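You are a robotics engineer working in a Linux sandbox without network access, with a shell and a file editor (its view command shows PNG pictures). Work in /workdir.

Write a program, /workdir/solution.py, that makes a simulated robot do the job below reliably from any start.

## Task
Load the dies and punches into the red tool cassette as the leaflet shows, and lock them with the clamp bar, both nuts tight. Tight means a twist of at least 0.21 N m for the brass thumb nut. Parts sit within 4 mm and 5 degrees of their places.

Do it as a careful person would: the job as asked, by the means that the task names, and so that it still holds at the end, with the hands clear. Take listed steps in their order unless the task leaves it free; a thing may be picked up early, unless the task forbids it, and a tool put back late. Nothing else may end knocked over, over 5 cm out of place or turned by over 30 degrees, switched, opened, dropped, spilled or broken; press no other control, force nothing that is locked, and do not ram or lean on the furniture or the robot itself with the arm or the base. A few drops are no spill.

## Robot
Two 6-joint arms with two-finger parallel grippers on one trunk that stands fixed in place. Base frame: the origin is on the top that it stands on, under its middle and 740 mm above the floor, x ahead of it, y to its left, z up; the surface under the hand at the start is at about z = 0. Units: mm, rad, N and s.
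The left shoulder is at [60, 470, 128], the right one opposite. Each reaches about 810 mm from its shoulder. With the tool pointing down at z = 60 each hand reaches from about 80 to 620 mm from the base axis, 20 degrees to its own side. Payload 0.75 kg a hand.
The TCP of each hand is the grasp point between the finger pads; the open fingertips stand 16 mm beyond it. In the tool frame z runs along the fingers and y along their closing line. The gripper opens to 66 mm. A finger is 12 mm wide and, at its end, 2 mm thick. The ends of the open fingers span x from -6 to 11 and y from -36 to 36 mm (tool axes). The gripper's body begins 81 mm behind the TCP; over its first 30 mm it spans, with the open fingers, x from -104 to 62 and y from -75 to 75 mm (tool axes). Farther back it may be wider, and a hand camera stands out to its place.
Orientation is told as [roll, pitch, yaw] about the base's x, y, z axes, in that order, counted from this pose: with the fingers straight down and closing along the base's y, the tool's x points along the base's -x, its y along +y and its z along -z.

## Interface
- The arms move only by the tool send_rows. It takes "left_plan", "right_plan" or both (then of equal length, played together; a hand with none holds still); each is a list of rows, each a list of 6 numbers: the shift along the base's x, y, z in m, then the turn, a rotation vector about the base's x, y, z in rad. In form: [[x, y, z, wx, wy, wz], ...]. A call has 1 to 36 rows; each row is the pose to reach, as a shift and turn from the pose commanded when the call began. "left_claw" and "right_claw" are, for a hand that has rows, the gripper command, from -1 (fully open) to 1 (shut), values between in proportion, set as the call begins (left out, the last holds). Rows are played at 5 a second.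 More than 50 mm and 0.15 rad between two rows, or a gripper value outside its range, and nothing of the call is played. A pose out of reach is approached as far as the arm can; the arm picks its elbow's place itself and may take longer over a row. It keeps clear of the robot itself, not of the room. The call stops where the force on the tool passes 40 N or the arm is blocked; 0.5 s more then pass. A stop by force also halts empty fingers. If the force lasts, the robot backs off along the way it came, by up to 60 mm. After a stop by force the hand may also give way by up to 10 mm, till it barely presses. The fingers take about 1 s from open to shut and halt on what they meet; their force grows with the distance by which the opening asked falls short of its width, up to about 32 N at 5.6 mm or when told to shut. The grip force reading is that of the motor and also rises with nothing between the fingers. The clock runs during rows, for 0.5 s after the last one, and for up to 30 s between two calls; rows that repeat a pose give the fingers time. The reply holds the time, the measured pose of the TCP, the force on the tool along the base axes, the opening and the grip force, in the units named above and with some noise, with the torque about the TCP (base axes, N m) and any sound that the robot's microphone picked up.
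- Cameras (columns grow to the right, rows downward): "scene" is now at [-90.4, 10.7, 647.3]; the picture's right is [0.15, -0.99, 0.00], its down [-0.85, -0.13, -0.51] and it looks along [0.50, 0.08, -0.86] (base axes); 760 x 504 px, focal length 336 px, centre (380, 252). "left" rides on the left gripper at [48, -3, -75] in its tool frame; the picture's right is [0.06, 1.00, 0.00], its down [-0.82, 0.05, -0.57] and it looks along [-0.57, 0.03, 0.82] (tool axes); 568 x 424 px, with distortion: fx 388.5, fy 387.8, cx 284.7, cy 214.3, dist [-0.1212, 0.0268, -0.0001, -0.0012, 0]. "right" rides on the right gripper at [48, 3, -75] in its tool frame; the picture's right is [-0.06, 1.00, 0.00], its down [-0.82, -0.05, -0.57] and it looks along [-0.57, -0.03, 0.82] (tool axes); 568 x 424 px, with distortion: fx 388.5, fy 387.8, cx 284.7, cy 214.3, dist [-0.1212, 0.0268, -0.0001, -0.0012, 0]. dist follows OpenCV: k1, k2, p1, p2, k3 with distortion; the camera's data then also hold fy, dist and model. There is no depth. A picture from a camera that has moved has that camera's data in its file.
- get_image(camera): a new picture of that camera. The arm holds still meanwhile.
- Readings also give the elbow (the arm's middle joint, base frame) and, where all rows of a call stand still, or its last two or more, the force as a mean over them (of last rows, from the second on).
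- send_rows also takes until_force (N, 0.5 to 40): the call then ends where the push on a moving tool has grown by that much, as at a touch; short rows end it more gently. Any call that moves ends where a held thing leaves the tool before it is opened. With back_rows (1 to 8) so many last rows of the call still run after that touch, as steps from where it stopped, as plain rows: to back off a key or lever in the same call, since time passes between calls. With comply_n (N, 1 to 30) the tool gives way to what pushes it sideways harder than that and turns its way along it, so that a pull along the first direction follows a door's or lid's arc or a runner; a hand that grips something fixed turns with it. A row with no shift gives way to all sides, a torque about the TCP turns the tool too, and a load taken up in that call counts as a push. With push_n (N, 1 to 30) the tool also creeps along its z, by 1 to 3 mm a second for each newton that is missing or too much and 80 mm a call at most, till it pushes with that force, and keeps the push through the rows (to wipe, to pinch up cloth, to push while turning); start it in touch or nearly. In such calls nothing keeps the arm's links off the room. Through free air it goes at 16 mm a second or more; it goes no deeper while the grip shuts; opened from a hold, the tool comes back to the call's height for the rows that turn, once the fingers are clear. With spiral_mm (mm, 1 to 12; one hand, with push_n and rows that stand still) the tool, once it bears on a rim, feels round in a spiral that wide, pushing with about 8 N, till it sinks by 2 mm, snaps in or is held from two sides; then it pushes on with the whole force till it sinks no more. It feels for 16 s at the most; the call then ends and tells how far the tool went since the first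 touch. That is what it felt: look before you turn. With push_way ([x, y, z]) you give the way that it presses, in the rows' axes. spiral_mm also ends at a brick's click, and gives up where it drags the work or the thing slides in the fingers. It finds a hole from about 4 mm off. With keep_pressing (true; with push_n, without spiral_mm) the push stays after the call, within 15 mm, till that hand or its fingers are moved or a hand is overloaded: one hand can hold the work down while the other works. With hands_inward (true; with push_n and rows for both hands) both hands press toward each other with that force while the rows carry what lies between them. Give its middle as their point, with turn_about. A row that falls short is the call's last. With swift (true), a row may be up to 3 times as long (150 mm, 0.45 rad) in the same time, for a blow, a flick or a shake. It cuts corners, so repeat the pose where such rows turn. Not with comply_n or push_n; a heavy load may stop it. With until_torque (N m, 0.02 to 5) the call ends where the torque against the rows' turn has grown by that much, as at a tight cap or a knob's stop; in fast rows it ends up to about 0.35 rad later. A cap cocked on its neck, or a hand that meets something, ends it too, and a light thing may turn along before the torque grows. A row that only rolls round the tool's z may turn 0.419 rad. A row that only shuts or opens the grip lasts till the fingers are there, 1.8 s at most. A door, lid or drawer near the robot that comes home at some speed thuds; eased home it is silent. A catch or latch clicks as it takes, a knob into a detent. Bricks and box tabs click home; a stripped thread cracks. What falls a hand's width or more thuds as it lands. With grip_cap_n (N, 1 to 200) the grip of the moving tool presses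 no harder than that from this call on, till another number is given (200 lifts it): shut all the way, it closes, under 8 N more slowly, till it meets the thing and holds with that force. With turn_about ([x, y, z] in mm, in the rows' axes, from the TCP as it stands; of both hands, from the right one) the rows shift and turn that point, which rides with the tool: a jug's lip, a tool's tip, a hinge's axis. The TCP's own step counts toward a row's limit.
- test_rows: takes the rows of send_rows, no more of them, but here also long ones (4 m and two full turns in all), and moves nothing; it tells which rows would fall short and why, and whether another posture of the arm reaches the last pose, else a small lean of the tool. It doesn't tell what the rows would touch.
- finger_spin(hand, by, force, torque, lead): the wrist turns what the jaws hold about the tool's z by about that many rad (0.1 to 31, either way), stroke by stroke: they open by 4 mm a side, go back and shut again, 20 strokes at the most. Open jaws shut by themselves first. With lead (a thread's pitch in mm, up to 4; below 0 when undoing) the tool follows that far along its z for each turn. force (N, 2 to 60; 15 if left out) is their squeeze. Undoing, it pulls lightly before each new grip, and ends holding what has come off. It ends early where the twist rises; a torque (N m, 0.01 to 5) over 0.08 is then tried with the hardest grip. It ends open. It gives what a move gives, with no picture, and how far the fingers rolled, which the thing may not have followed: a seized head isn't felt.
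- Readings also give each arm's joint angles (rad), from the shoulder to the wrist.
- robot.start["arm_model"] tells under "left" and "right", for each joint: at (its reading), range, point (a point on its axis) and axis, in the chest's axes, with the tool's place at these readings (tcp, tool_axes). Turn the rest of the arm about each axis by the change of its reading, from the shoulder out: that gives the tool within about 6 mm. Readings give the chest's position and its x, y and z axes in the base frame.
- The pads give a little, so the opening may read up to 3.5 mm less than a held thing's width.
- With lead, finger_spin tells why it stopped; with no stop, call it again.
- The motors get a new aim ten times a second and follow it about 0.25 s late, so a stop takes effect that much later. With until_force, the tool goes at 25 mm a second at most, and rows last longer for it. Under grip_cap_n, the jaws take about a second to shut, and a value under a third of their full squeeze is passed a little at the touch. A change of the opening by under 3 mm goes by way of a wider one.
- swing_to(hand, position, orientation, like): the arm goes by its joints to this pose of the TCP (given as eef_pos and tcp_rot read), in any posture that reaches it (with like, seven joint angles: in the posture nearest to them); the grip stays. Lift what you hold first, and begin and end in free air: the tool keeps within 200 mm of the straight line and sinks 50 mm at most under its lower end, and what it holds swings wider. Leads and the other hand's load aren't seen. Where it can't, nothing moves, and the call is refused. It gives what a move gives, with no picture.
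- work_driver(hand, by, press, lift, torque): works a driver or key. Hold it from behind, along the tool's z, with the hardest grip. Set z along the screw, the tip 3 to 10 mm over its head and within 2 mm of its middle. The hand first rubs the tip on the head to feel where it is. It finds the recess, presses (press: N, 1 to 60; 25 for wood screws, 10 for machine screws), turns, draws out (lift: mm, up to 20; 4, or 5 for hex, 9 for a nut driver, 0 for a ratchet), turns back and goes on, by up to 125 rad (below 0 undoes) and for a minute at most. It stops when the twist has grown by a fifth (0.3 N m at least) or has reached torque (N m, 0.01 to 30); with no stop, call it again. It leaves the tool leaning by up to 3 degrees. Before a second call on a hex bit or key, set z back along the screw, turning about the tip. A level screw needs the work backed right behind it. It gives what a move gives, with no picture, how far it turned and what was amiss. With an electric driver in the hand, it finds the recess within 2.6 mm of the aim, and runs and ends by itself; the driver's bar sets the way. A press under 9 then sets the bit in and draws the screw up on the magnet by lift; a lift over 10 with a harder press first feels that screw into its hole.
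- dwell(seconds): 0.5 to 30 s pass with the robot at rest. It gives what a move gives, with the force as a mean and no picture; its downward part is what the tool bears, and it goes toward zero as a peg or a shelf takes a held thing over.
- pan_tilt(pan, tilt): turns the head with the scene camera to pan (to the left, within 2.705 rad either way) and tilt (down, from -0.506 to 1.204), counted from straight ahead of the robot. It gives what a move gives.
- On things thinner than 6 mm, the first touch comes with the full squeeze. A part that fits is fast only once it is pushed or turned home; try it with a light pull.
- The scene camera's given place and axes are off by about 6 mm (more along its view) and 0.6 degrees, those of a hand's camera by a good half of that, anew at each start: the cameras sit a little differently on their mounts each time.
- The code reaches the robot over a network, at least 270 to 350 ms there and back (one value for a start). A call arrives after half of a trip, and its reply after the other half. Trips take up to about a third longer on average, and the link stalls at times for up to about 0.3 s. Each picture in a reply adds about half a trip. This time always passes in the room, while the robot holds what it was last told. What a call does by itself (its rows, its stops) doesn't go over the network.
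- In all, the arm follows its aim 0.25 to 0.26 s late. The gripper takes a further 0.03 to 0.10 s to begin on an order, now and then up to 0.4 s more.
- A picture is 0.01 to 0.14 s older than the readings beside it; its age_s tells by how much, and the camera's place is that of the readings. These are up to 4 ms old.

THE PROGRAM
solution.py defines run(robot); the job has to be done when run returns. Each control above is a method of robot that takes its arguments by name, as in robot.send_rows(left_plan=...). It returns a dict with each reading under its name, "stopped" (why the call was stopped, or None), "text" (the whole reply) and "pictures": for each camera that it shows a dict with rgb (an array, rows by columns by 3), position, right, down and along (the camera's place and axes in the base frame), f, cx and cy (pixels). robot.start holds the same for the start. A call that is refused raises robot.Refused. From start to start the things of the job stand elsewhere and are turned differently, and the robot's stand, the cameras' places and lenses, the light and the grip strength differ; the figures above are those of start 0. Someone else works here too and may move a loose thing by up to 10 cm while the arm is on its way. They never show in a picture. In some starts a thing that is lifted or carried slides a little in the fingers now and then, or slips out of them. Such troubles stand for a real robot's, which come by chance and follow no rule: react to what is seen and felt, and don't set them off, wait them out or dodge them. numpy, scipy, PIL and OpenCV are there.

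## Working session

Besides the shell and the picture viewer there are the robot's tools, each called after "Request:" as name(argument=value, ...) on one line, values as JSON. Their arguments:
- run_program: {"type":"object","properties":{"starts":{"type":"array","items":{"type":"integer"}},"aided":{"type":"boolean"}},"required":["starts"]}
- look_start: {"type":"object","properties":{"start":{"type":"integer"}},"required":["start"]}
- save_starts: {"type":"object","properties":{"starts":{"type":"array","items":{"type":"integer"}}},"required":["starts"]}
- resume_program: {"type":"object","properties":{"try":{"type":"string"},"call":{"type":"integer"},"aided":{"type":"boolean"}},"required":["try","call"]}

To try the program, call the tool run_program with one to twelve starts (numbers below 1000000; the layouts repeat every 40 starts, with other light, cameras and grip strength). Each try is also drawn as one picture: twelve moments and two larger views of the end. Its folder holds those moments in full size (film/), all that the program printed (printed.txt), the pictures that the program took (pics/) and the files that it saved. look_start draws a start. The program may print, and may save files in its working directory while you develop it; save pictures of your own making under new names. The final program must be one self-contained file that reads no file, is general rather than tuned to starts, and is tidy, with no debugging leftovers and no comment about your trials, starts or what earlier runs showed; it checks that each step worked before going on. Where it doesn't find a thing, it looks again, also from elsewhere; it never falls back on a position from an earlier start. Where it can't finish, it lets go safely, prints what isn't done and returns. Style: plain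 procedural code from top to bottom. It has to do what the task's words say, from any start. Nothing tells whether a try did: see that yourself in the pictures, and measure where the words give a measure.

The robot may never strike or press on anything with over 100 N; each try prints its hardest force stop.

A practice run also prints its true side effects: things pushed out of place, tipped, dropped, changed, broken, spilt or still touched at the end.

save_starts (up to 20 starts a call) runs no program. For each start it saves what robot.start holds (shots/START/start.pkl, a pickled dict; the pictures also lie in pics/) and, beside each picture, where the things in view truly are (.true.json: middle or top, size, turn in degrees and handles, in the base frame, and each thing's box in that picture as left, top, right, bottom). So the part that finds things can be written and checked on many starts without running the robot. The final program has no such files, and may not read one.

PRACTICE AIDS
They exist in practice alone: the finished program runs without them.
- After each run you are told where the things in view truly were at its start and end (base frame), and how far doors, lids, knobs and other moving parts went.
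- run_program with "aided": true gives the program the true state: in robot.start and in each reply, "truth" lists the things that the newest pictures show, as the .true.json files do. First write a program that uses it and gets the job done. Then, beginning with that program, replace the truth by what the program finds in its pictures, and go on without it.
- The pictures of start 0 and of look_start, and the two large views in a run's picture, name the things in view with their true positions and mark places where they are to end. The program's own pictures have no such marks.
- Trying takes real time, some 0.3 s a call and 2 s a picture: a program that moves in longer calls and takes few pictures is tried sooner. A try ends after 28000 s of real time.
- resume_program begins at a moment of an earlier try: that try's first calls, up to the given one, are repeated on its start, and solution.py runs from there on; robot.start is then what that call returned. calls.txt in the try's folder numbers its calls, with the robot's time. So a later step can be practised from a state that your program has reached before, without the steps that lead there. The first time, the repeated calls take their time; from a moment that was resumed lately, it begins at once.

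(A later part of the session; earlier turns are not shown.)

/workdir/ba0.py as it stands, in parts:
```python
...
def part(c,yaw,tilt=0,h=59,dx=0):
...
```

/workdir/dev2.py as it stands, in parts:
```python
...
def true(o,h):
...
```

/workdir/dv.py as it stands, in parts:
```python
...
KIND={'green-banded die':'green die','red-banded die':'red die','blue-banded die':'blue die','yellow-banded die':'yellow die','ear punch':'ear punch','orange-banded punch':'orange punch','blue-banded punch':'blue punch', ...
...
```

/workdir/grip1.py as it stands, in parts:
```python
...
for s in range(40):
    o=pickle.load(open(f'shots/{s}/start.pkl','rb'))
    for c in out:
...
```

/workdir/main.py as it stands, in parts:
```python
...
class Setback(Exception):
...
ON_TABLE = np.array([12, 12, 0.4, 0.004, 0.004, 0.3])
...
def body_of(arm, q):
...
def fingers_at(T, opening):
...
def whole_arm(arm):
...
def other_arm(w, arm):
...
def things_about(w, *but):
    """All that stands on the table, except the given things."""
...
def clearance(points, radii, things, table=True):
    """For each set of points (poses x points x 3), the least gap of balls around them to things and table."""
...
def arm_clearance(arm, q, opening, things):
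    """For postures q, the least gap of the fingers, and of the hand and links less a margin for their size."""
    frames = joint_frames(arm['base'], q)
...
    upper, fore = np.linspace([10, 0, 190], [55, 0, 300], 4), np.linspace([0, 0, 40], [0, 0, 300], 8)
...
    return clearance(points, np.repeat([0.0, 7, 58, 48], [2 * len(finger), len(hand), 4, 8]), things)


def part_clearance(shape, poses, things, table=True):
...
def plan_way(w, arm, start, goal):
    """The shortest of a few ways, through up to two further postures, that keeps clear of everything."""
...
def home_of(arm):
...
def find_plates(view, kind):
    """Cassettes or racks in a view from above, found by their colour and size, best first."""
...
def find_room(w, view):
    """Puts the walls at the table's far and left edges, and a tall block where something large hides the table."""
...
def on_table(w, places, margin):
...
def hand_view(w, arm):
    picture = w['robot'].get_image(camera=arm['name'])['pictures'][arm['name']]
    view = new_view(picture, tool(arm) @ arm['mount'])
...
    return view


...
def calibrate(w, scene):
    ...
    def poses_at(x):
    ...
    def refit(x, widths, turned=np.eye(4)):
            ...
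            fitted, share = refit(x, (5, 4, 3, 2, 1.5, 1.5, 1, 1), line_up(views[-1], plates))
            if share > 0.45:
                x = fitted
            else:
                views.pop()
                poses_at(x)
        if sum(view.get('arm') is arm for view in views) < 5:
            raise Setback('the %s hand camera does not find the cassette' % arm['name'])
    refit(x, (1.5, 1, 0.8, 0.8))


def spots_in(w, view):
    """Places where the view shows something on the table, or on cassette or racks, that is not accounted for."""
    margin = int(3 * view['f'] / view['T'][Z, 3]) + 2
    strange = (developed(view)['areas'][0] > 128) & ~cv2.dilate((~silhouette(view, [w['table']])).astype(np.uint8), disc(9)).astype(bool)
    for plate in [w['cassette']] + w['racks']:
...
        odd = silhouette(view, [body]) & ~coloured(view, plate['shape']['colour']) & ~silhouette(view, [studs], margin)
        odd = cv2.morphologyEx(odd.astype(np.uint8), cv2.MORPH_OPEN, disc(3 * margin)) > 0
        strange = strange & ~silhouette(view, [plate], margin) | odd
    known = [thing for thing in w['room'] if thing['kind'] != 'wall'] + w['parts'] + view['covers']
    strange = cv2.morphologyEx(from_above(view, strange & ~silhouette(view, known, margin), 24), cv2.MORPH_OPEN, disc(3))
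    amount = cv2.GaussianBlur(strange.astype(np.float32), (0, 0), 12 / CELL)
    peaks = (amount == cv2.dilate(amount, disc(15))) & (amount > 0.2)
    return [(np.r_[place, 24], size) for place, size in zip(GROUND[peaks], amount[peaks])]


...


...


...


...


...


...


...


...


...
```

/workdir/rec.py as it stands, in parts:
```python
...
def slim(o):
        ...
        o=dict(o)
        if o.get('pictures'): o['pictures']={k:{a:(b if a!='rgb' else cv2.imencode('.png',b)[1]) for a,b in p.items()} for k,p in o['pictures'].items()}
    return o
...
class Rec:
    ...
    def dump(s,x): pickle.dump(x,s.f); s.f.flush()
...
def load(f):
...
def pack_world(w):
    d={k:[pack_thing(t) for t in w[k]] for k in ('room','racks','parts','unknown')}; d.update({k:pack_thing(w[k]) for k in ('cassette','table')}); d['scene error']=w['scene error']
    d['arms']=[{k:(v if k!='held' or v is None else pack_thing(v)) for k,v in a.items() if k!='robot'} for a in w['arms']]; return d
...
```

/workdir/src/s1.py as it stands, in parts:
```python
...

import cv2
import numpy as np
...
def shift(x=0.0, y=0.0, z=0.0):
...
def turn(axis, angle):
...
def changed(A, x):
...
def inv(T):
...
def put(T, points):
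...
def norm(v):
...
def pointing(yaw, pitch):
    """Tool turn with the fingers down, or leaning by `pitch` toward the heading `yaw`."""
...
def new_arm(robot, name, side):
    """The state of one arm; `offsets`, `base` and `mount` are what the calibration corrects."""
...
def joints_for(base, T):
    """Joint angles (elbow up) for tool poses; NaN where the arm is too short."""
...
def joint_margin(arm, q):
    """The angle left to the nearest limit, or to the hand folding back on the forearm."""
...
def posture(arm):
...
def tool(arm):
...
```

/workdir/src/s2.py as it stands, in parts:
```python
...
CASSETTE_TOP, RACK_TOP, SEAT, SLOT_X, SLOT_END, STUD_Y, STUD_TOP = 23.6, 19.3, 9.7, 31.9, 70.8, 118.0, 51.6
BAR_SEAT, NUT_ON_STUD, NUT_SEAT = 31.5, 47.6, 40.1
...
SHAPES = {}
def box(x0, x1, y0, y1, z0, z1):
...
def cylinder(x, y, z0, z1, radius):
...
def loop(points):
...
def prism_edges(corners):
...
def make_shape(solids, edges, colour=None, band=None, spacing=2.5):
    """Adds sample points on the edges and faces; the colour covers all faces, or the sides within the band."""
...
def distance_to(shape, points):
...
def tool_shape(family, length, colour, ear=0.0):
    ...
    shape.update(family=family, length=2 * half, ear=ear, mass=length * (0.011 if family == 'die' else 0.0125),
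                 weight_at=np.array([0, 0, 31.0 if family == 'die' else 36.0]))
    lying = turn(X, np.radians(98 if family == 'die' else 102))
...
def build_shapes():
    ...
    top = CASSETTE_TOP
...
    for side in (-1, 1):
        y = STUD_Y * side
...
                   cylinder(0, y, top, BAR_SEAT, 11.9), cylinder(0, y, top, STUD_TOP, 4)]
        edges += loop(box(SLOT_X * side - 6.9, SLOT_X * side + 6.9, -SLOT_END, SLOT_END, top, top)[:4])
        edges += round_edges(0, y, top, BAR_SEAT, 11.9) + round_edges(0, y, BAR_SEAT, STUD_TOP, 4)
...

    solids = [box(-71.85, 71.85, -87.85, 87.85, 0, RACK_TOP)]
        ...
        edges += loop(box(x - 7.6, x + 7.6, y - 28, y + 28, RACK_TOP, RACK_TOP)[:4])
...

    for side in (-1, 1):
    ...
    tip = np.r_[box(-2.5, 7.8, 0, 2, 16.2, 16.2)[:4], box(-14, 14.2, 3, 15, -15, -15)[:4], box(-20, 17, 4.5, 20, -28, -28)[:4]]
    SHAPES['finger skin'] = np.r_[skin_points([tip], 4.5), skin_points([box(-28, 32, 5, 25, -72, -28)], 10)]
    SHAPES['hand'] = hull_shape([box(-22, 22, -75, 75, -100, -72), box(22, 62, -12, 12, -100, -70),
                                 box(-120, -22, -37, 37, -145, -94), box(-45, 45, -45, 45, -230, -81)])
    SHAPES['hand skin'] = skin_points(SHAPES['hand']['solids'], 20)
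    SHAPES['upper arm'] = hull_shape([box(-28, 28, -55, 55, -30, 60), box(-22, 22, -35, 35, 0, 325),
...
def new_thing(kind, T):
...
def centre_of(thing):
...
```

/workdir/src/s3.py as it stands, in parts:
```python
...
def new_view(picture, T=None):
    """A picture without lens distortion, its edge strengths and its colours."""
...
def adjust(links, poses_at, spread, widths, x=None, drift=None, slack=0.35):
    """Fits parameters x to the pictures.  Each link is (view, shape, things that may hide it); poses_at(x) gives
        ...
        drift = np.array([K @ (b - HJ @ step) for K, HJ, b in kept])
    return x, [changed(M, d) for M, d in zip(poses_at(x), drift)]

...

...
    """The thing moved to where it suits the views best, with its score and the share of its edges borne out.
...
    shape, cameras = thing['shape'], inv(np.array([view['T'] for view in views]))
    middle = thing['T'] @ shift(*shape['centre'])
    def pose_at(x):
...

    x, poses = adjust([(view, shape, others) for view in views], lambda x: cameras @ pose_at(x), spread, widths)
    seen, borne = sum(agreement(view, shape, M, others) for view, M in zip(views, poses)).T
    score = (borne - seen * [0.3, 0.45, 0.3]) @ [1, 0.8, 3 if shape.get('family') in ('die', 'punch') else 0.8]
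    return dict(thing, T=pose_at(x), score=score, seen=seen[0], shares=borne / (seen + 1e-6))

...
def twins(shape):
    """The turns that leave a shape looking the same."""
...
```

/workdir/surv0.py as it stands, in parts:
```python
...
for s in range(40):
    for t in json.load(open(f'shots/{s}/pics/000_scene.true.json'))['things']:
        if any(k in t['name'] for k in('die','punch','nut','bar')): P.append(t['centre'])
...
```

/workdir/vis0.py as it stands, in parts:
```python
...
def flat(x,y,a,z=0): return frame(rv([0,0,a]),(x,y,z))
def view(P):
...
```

```bash
cd /workdir; python3 - <<'EOF'
import re
def sub(f,a,b):
    s=open(f).read(); assert s.count(a)==1,(f,a,s.count(a)); open(f,'w').write(s.replace(a,b))
# cassette with real slots
sub('src/s2.py',"""    solids = [box(-61.7, 61.7, -141.75, 141.75, 0, top)]
    edges = prism_edges(solids[0]) + loop(box(-59.15, -54, -119.8, 119.8, top, top)[:4])
    for side in (-1, 1):
        y = STUD_Y * side
        solids += [cylinder(0, y, top, BAR_SEAT, 11.9), cylinder(0, y, top, STUD_TOP, 4)]
""","""    solids = [box(-40, 40, -SLOT_END, SLOT_END, 0, SEAT), box(6.9 - SLOT_X, SLOT_X - 6.9, -SLOT_END, SLOT_END, 0, top)]
    edges = prism_edges(box(-61.7, 61.7, -141.75, 141.75, 0, top)) + loop(box(-59.15, -54, -119.8, 119.8, top, top)[:4])
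    for side in (-1, 1):
        y = STUD_Y * side
        solids += [box(SLOT_X + 6.9, 61.7, -SLOT_END, SLOT_END, 0, top) * [side, 1, 1],
                   box(-61.7, 61.7, SLOT_END, 141.75, 0, top) * [1, side, 1],
                   cylinder(0, y, top, BAR_SEAT, 11.9), cylinder(0, y, top, STUD_TOP, 4)]
""")
sub('src/s2.py',"""    SHAPES['cassette'] = make_shape(solids, edges, 'red', spacing=5)
""","""    SHAPES['cassette'] = dict(make_shape(solids, edges, 'red', spacing=5), top=top)
""")
sub('src/s2.py',"""    SHAPES['rack'] = make_shape(solids, edges, 'white', spacing=5)
""","""    SHAPES['rack'] = dict(make_shape(solids, edges, 'white', spacing=5), top=RACK_TOP)
""")
sub('src/s5.py',"""        body = dict(plate, shape=dict(solids=plate['shape']['solids'][:1]))
        studs = dict(plate, shape=dict(solids=plate['shape']['solids'][1:]))
""","""        body, studs = (dict(plate, shape=dict(solids=[solid for solid in plate['shape']['solids']
                                                      if (solid[:, Z].max() > plate['shape']['top']) == high]))
                       for high in (False, True))
""")
sub('src/s3.py','''def fit(thing, views, others, spread, widths=(4, 3, 2, 1.5, 1, 0.8, 0.8)):
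    """The thing moved to where it suits the views best, with its score and the share of its edges borne out."""
''','''def fit(thing, views, others, spread, widths=(4, 3, 2, 1.5, 1, 0.8, 0.8), axes=np.eye(4)):
    """The thing moved to where it suits the views best, with its score and the share of its edges borne out.
    The spread tells how far it may shift along the axes and turn about them."""
''')
sub('src/s3.py',"return changed(middle, x) @ shift(*-shape['centre'])","return changed(middle, (x.reshape(2, 3) @ axes[:3, :3].T).ravel()) @ shift(*-shape['centre'])")
sub('src/s3.py',"x, poses, doubt = adjust(","x, poses = adjust(")
sub('src/s3.py',"shares=borne / (seen + 1e-6), doubt=doubt)","shares=borne / (seen + 1e-6))")
sub('src/s3.py',"for M, d in zip(poses_at(x), drift)], inv(A)","for M, d in zip(poses_at(x), drift)]")
sub('src/s4.py',"""    finger, hand = SHAPES['finger skin'] + [0, opening / 2, 0], SHAPES['hand skin']
    upper, fore = np.linspace([10, 0, 190], [55, 0, 300], 4), np.linspace([0, 0, 40], [0, 0, 300], 8)
    points = np.concatenate([put(frames[5], np.r_[finger, finger * [1, -1, 1], hand]), put(frames[1], upper),
                             put(frames[2], fore)], 1)
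""","""    finger, hand = SHAPES['finger skin'], SHAPES['hand skin']
    upper, fore = np.linspace([10, 0, 190], [55, 0, 300], 4), np.linspace([0, 0, 40], [0, 0, 300], 8)
    points = np.concatenate([put(frames[5] @ shift(y=side * opening / 2), finger * [1, side, 1]) for side in (1, -1)]
                            + [put(frames[5], hand), put(frames[1], upper), put(frames[2], fore)], 1)
""")
sub('src/s5.py',"""    view.update(arm=arm, read=arm['read'],
                covers=fingers_at(tool(arm), arm['opening']) + whole_arm(other_arm(w, arm)))
""","""    view.update(arm=arm, read=arm['read'], covers=fingers_at(tool(arm), arm['opening'])
                + body_of(arm, posture(arm))[:2] + whole_arm(other_arm(w, arm)))
""")
sub('src/s5.py',"""            print('   calibration view', arm['name'], q.round(2), round(share, 2))
""","")
sub('src/s5.py',"""    x = refit(x, (1.5, 1, 0.8, 0.8))[0]
    print('   calibration', x.round(4).tolist())
""","""    refit(x, (1.5, 1, 0.8, 0.8))
""")
EOF
cat > src/s7.py <<'EOF'
# -------------------------------------------------------------------------------------------- planning

HOVER, PLAY, MOVE_COST = 55.0, 5.0, 2.5


def holds_on(shape):
    """Where the pads may take a part: the point between them, the heading across their line, the width, a cost."""
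    if shape['family'] == 'nut':
        return [((0, 0, 11.2), yaw, 29.7, 0) for yaw in np.arange(4) * np.pi / 4]
    if shape['family'] == 'bar':
        return [((x, 0, 85.6), 0, 15.3, abs(x) / 10) for x in (-10, 0, 10)] + [
            ((x, 0, 26), np.pi / 2, 9.8, 4) for x in (-34, 34)]
    by_the_ends = [((0, 0, z), np.pi / 2, shape['length'], 0.3 + abs(z - shape['weight_at'][Z]) / 20) for z in (30, 40)]
    if shape['family'] == 'die':
        return by_the_ends + [((0, 0, 36), 0, 26, 0), ((0, 0, 47), 0, 26, 0.4)]
    return by_the_ends + [((0, 0, 35), 0, 26, 0), ((0, 0, 63), 0, 13.8, 0.8)]


def grasps_of(shape):
    """Poses of the tool in the part's frame, their widths and their costs."""
    if 'grasps' not in shape:
        finger, found = SHAPES['finger skin'], []
        for point, yaw, width, cost in holds_on(shape):
            skin = np.concatenate([(finger + [0, width / 2 + 1, 0]) * [1, side, 1] for side in (1, -1)])
            for pitch, roll, depth in product(np.radians(np.arange(-180, 180, 7.5)), (0, np.pi), (9, 12)):
                T = shift(*point) @ pointing(yaw, pitch) @ turn(Z, roll) @ shift(-2.5, 0, -depth)
                if distance_to(shape, put(T, skin)).min() > 0.9 and distance_to(shape, put(T, SHAPES['hand skin'])).min() > 8:
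                    found.append((T, width, cost + 0.2 * (depth - 9) + 0.7 * min(abs(pitch), 1)))
        shape['grasps'] = [np.array(column) for column in zip(*found)]
    return shape['grasps']


def headroom(shape, T, things):
    """How far a part has to be lifted from a pose to be well clear of everything."""
    lifts = np.arange(25, 130, 5.0)
    cramped = part_clearance(shape, shift(z=lifts) @ T, things) < 10
    return lifts[np.argmin(cramped)] if not cramped.all() else 60.0


def stations(arm, T, lift):
    """Postures for tool poses at which a part is taken or left: there, on the way in, and with the part lifted."""
    return joints_for(arm['base'], np.array([T, T @ shift(z=-HOVER / 2), T @ shift(z=-HOVER), shift(z=lift) @ T]))


def reach_costs(arm, T, lift):
    """What it costs to work at these tool poses as far as joints and table are concerned; infinite if it cannot be."""
    costs = np.full(len(T), np.inf)
    corners = np.array([(62, 0, -70), (-120, 0, -94), (32, 0, -28), (-28, 0, -28), (0, 75, -72), (0, -75, -72)])
    near = norm((T @ [0, 0, -200, 1] - arm['base'][:, 3])) < 600
    rows = np.flatnonzero(near & (T[:, Z, Z] < -0.2) & (put(T, corners)[..., Z].min(1) > 8))
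    q = stations(arm, T[rows], lift[rows])
    margin = np.where(np.abs(q - q[0]).max((0, 2)) < 0.9, joint_margin(arm, q).min(0), -1)
    costs[rows] = np.where(margin > 0.03, 4 * (0.25 - margin).clip(0) + 0.4 * (1 + T[rows, Z, Z]), np.inf)
    return costs


def gap_costs(arm, T, lift, width, things):
    """What it costs to work at these tool poses as far as other things are concerned."""
    q = stations(arm, T, lift)
    gaps = arm_clearance(arm, q.reshape(-1, 6), np.tile(width + 2 * PLAY, len(q)), things).reshape(len(q), -1).min(0)
    return np.where(gaps > 1, 0.3 * (5 - gaps).clip(0), np.inf)


def free_poses(w, part, toward, count=8):
    """Poses in which a part can rest on the table at a few open spots, and a cost for each."""
    shape, things, spots = part['shape'], things_about(w, part), []
    grid = np.array([(x, y, 30.0) for x in range(60, 560, 20) for y in range(-460, 470, 20)])
    grid = grid[on_table(w, grid, 60)]
    room = clearance(grid[:, None], np.array([60.0]), things, False) + 60
    costs = (norm(grid - centre_of(part)) + norm(grid - toward)) / 600 + (80 - room).clip(0) / 25
    costs[room < 38] = np.inf
    while len(spots) < count and np.isfinite(costs).any():
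        spots.append((grid[costs.argmin()], costs.min()))
        costs[norm(grid - spots[-1][0]) < 110] = np.inf
    turns = np.concatenate([turn(Z, np.arange(12) * np.pi / 6) @ rest for rest in shape['rests']])
    turns = shift(*(-put(turns, shape['centre'][None])[:, 0, :2]).T, -put(turns, shape['corners'])[..., Z].min(1)) @ turns
    poses = np.concatenate([shift(*spot[:2]) @ turns for spot, _ in spots] + [turns[:0]])
    costs = np.repeat([cost - spots[0][1] for _, cost in spots], len(turns))
    clear = part_clearance(shape, poses, things, False) > 12
    return poses[clear], costs[clear]


def cheapest_chains(costs, fees, tolls, ends):
    """For moves that pass a part from pose to pose: the least cost from the ends to each pose, and to having
    it in each grasp of each arm.  `costs` is indexed by pose, arm and grasp."""
    standing = np.where(ends, 0, np.inf)
    for _ in range(4):
        carried = (costs + (standing + tolls)[:, None, None]).min(0) + fees
        standing = np.minimum(standing, (costs + carried).min((1, 2)))
    return standing, carried


def first_move(w, part, goals, stops, tolls, fees):
    """The first of the cheapest moves that bring a part to one of the goals, by way of stops on the table.
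    Clearances are worked out only for the moves that come into question."""
    shape, things = part['shape'], things_about(w, part)
    grasps, widths, _ = grasps_of(shape)
    poses, tolls = np.r_[part['T'][None], goals, stops], np.r_[np.zeros(1 + len(goals)), tolls]
    index = np.arange(len(poses))
    lifts = np.r_[headroom(shape, part['T'], things), [headroom(shape, goals[0], things)] * len(goals), [30] * len(stops)]
    costs = np.array([[reach_costs(arm, T @ grasps, np.full(len(grasps), lift)) for arm in w['arms']]
                      for T, lift in zip(poses, lifts)], np.float32)
    open_question = np.isfinite(costs)
    for _ in range(150):
        behind, taken = cheapest_chains(costs, fees, tolls, index == 0)
        ahead, left = cheapest_chains(costs, fees, tolls, (index > 0) & (index <= len(goals)))
        if not np.isfinite(ahead[0]):
            break
        through = costs + tolls[:, None, None] + np.minimum(behind[:, None, None] + left, ahead[:, None, None] + taken)
        through[~open_question] = np.inf
        if through.min() < ahead[0] + 1e-3:
            chosen = np.argsort(through, None)[:min(150, np.isfinite(through).sum())]
            for a, arm in enumerate(w['arms']):
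                p, _, g = (i[chosen // len(grasps) % 2 == a] for i in np.unravel_index(chosen, costs.shape))
                if len(p):
                    costs[p, a, g] += gap_costs(arm, poses[p] @ grasps[g], lifts[p], widths[g], things)
            open_question.flat[chosen] = False
            continue
        a, g = np.unravel_index((costs[0] + left).argmin(), left.shape)
        p = 1 + (costs[:, a, g] + ahead + tolls)[1:].argmin()
        arm, rest = dict(w['arms'][a], opening=widths[g] + 2 * PLAY, held=None), dict(w, parts=[o for o in w['parts'] if o is not part])
        start, end = (stations(arm, poses[i] @ grasps[g], lifts[i]) for i in (0, p))
        if not plan_way(w, arm, home_of(arm), start[2]):
            costs[0, a, g] = np.inf
        elif not plan_way(rest, dict(arm, opening=widths[g], held=dict(part, grip=inv(grasps[g]))), start[3], end[3]):
            costs[p, a, g] = np.inf
        else:
            return dict(cost=ahead[0], arm=w['arms'][a], grasp=grasps[g], width=widths[g], goal=poses[p], last=p <= len(goals))
    return dict(cost=np.inf)


def plan_move(w, part, goal, variety):
    """The next move of a part toward a goal.  With `variety`, other grasps than the best come up."""
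    costs = grasps_of(part['shape'])[2]
    fees = MOVE_COST + costs + variety * w['random'].random((2, len(costs)))
    goals = goal @ twins(part['shape'])
    move = first_move(w, part, goals, goals[:0], [], fees)
    if move['cost'] > 2 * MOVE_COST + 0.5:
        move = first_move(w, part, goals, *free_poses(w, part, goal[:3, 3]), fees)
    return move if np.isfinite(move['cost']) else None


EOF
sed -i 's/^import cv2$/from itertools import product\n\nimport cv2/' src/s1.py
sed -i 's/    return next(other for other in w\[.arms.\] if other is not arm)/    return next(other for other in w['"'arms'"'] if other['"'side'"'] != arm['"'side'"'])/' src/s4.py; grep -n "def other_arm" -A2 src/s4.py
./build.sh; python3 -c "
import main,time
t=time.time(); main.build_shapes(); print(time.time()-t)
for k in ['nut','clamp bar','red die','blue die','ear punch','blue punch']:
    t=time.time(); g=main.grasps_of(main.SHAPES[k]); print(k,len(g[0]),sorted(set(g[1])),time.time()-t)
print(len(main.SHAPES['finger skin']),len(main.SHAPES['hand skin']))
"
```

```text
19:def other_arm(w, arm):
20-    return next(other for other in w['arms'] if other['side'] != arm['side'])
21-
0.37745094299316406
nut 768 [np.float64(29.7)] 0.047736406326293945
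clamp bar 400 [np.float64(9.8), np.float64(15.3)] 0.061914682388305664
red die 642 [np.float64(19.5), np.float64(26.0)] 0.051061391830444336
blue die 602 [np.float64(26.0), np.float64(49.5)] 0.04924511909484863
ear punch 488 [np.float64(13.8), np.float64(26.0), np.float64(39.5)] 0.05186939239501953
blue punch 606 [np.float64(13.8), np.float64(24.5), np.float64(26.0)] 0.05245542526245117
160 158
```

```bash
cd /workdir; cat > mkworlds.py <<'EOF'
from dv import *
import rec,json
build_shapes(); W={}
class R: pass
for s in range(40):
    r=R(); r.start=pickle.load(open(f'shots/{s}/start.pkl','rb'))
    w={'robot':r,'arms':[new_arm(r,'left',1),new_arm(r,'right',-1)],'at work':None,'scene error':np.eye(4),'parts':[],'unknown':[]}
    v=new_view(r.start['pictures']['scene']); v['covers']=sum(map(whole_arm,w['arms']),[])
    c=find_plates(v,'cassette'); w.update(cassette=c[0],racks=find_plates(v,'rack')); find_room(w,v)
    th=json.load(open(f'shots/{s}/pics/000_scene.true.json'))['things']
    for t in th:
        if t['name'] not in KIND: continue
        k=KIND[t['name']]; sh=SHAPES[k]; y=np.radians(t['yaw']); ti=np.radians(t['tilt'])
        if k=='clamp bar' or t['tilt']==0: Rs=[turn(Z,y)]
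        elif t['tilt']==90: Rs=[turn(Z,a)@turn(Y,-np.pi/2) for a in np.arange(24)*np.pi/12]
        else: Rs=[turn(Z,y)@turn(X,sg*ti) for sg in (1,-1)]
        c=[]
        for Rr in Rs:
            T=shift(*(np.array(t['centre'][:2])-put(Rr,sh['centre'])[:2]),-put(Rr,sh['corners'])[:,2].min())@Rr
            c.append((fit(new_thing(k,T),[v],[],ON_TABLE*[.5,.5,1,1,1,.1])['score'] if len(Rs)>1 else 0,T))
        w['parts'].append(new_thing(k,max(c,key=lambda a:a[0])[1]))
    print(s,len(w['parts']),len(w['racks']),w['cassette']['T'][:2,3],[t['kind'] for t in w['room'][5:]],'min gap %.1f'%min(part_clearance(p['shape'],p['T'][None],things_about(w,p),False)[0] for p in w['parts']),flush=True)
    W[s]=rec.pack_world(w)
pickle.dump(W,open('worlds.pk','wb'))
EOF
python3 mkworlds.py 2>&1 | tail -42
```

```text
0 11 2 [291.96  27.55] ['block', 'block'] min gap -5.4
1 11 2 [286.12 -64.77] ['block'] min gap 5.2
2 11 2 [290.92  30.05] ['block'] min gap 5.3
3 11 2 [282.63 -26.3 ] ['block'] min gap 9.5
4 11 2 [295.28 -10.18] ['block', 'block'] min gap 7.7
5 11 2 [292.35 -74.29] ['block', 'block'] min gap 6.4
6 11 2 [251.91 -25.88] ['block'] min gap -2.2
7 11 2 [293.03  40.  ] ['block'] min gap -4.0
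8 11 2 [300.82 136.57] ['block', 'block'] min gap -5.8
9 11 2 [292.55  32.44] ['block'] min gap -0.1
10 11 2 [282.8   31.72] ['block'] min gap 8.6
11 11 2 [293.5   40.34] ['block'] min gap 0.1
12 11 2 [292.49 125.69] ['block'] min gap 3.7
13 11 2 [294.2   37.71] ['block'] min gap 7.1
14 11 2 [286.44 -14.65] ['block'] min gap -3.0
15 11 2 [291.64  31.76] ['block'] min gap 18.8
16 11 2 [289.6   -5.79] ['block'] min gap -2.0
17 11 2 [244.73  33.37] ['block', 'block'] min gap -4.3
18 11 2 [306.61  22.33] ['block'] min gap 2.0
19 11 2 [293.64  21.5 ] ['block'] min gap 2.3
20 11 2 [302.86  29.02] ['block', 'block'] min gap 7.9
21 11 2 [244.01 -25.96] ['block', 'block'] min gap 2.1
22 11 2 [290.4  -25.61] ['block', 'block'] min gap -2.1
23 11 2 [285.5  -59.55] ['block'] min gap 8.9
24 11 2 [295.02 139.79] ['block', 'block'] min gap -5.3
25 11 2 [241.3  -18.09] ['block', 'block'] min gap 4.2
26 11 2 [279.93  28.58] ['block', 'block'] min gap 1.6
27 11 2 [297.7   29.71] ['block'] min gap -3.7
28 11 2 [282.18  24.31] ['block', 'block'] min gap 0.5
29 11 2 [290.5  -63.62] ['block', 'block'] min gap 10.4
30 11 2 [244.04 -23.55] ['block', 'block'] min gap 16.3
31 11 2 [297.16  27.33] ['block'] min gap 8.9
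32 11 2 [292.51 -58.55] ['block'] min gap 10.7
33 11 2 [298.05  75.34] ['block'] min gap -3.2
34 11 2 [295.73  27.13] ['block'] min gap 1.4
35 11 2 [294.08  89.9 ] ['block'] min gap -1.4
36 11 2 [296.9  -66.31] ['block'] min gap -1.5
37 11 2 [290.34 -63.41] ['block'] min gap 4.9
38 11 2 [237.69  28.11] ['block'] min gap 8.4
39 11 2 [282.51  33.34] ['block', 'block'] min gap 15.1
```

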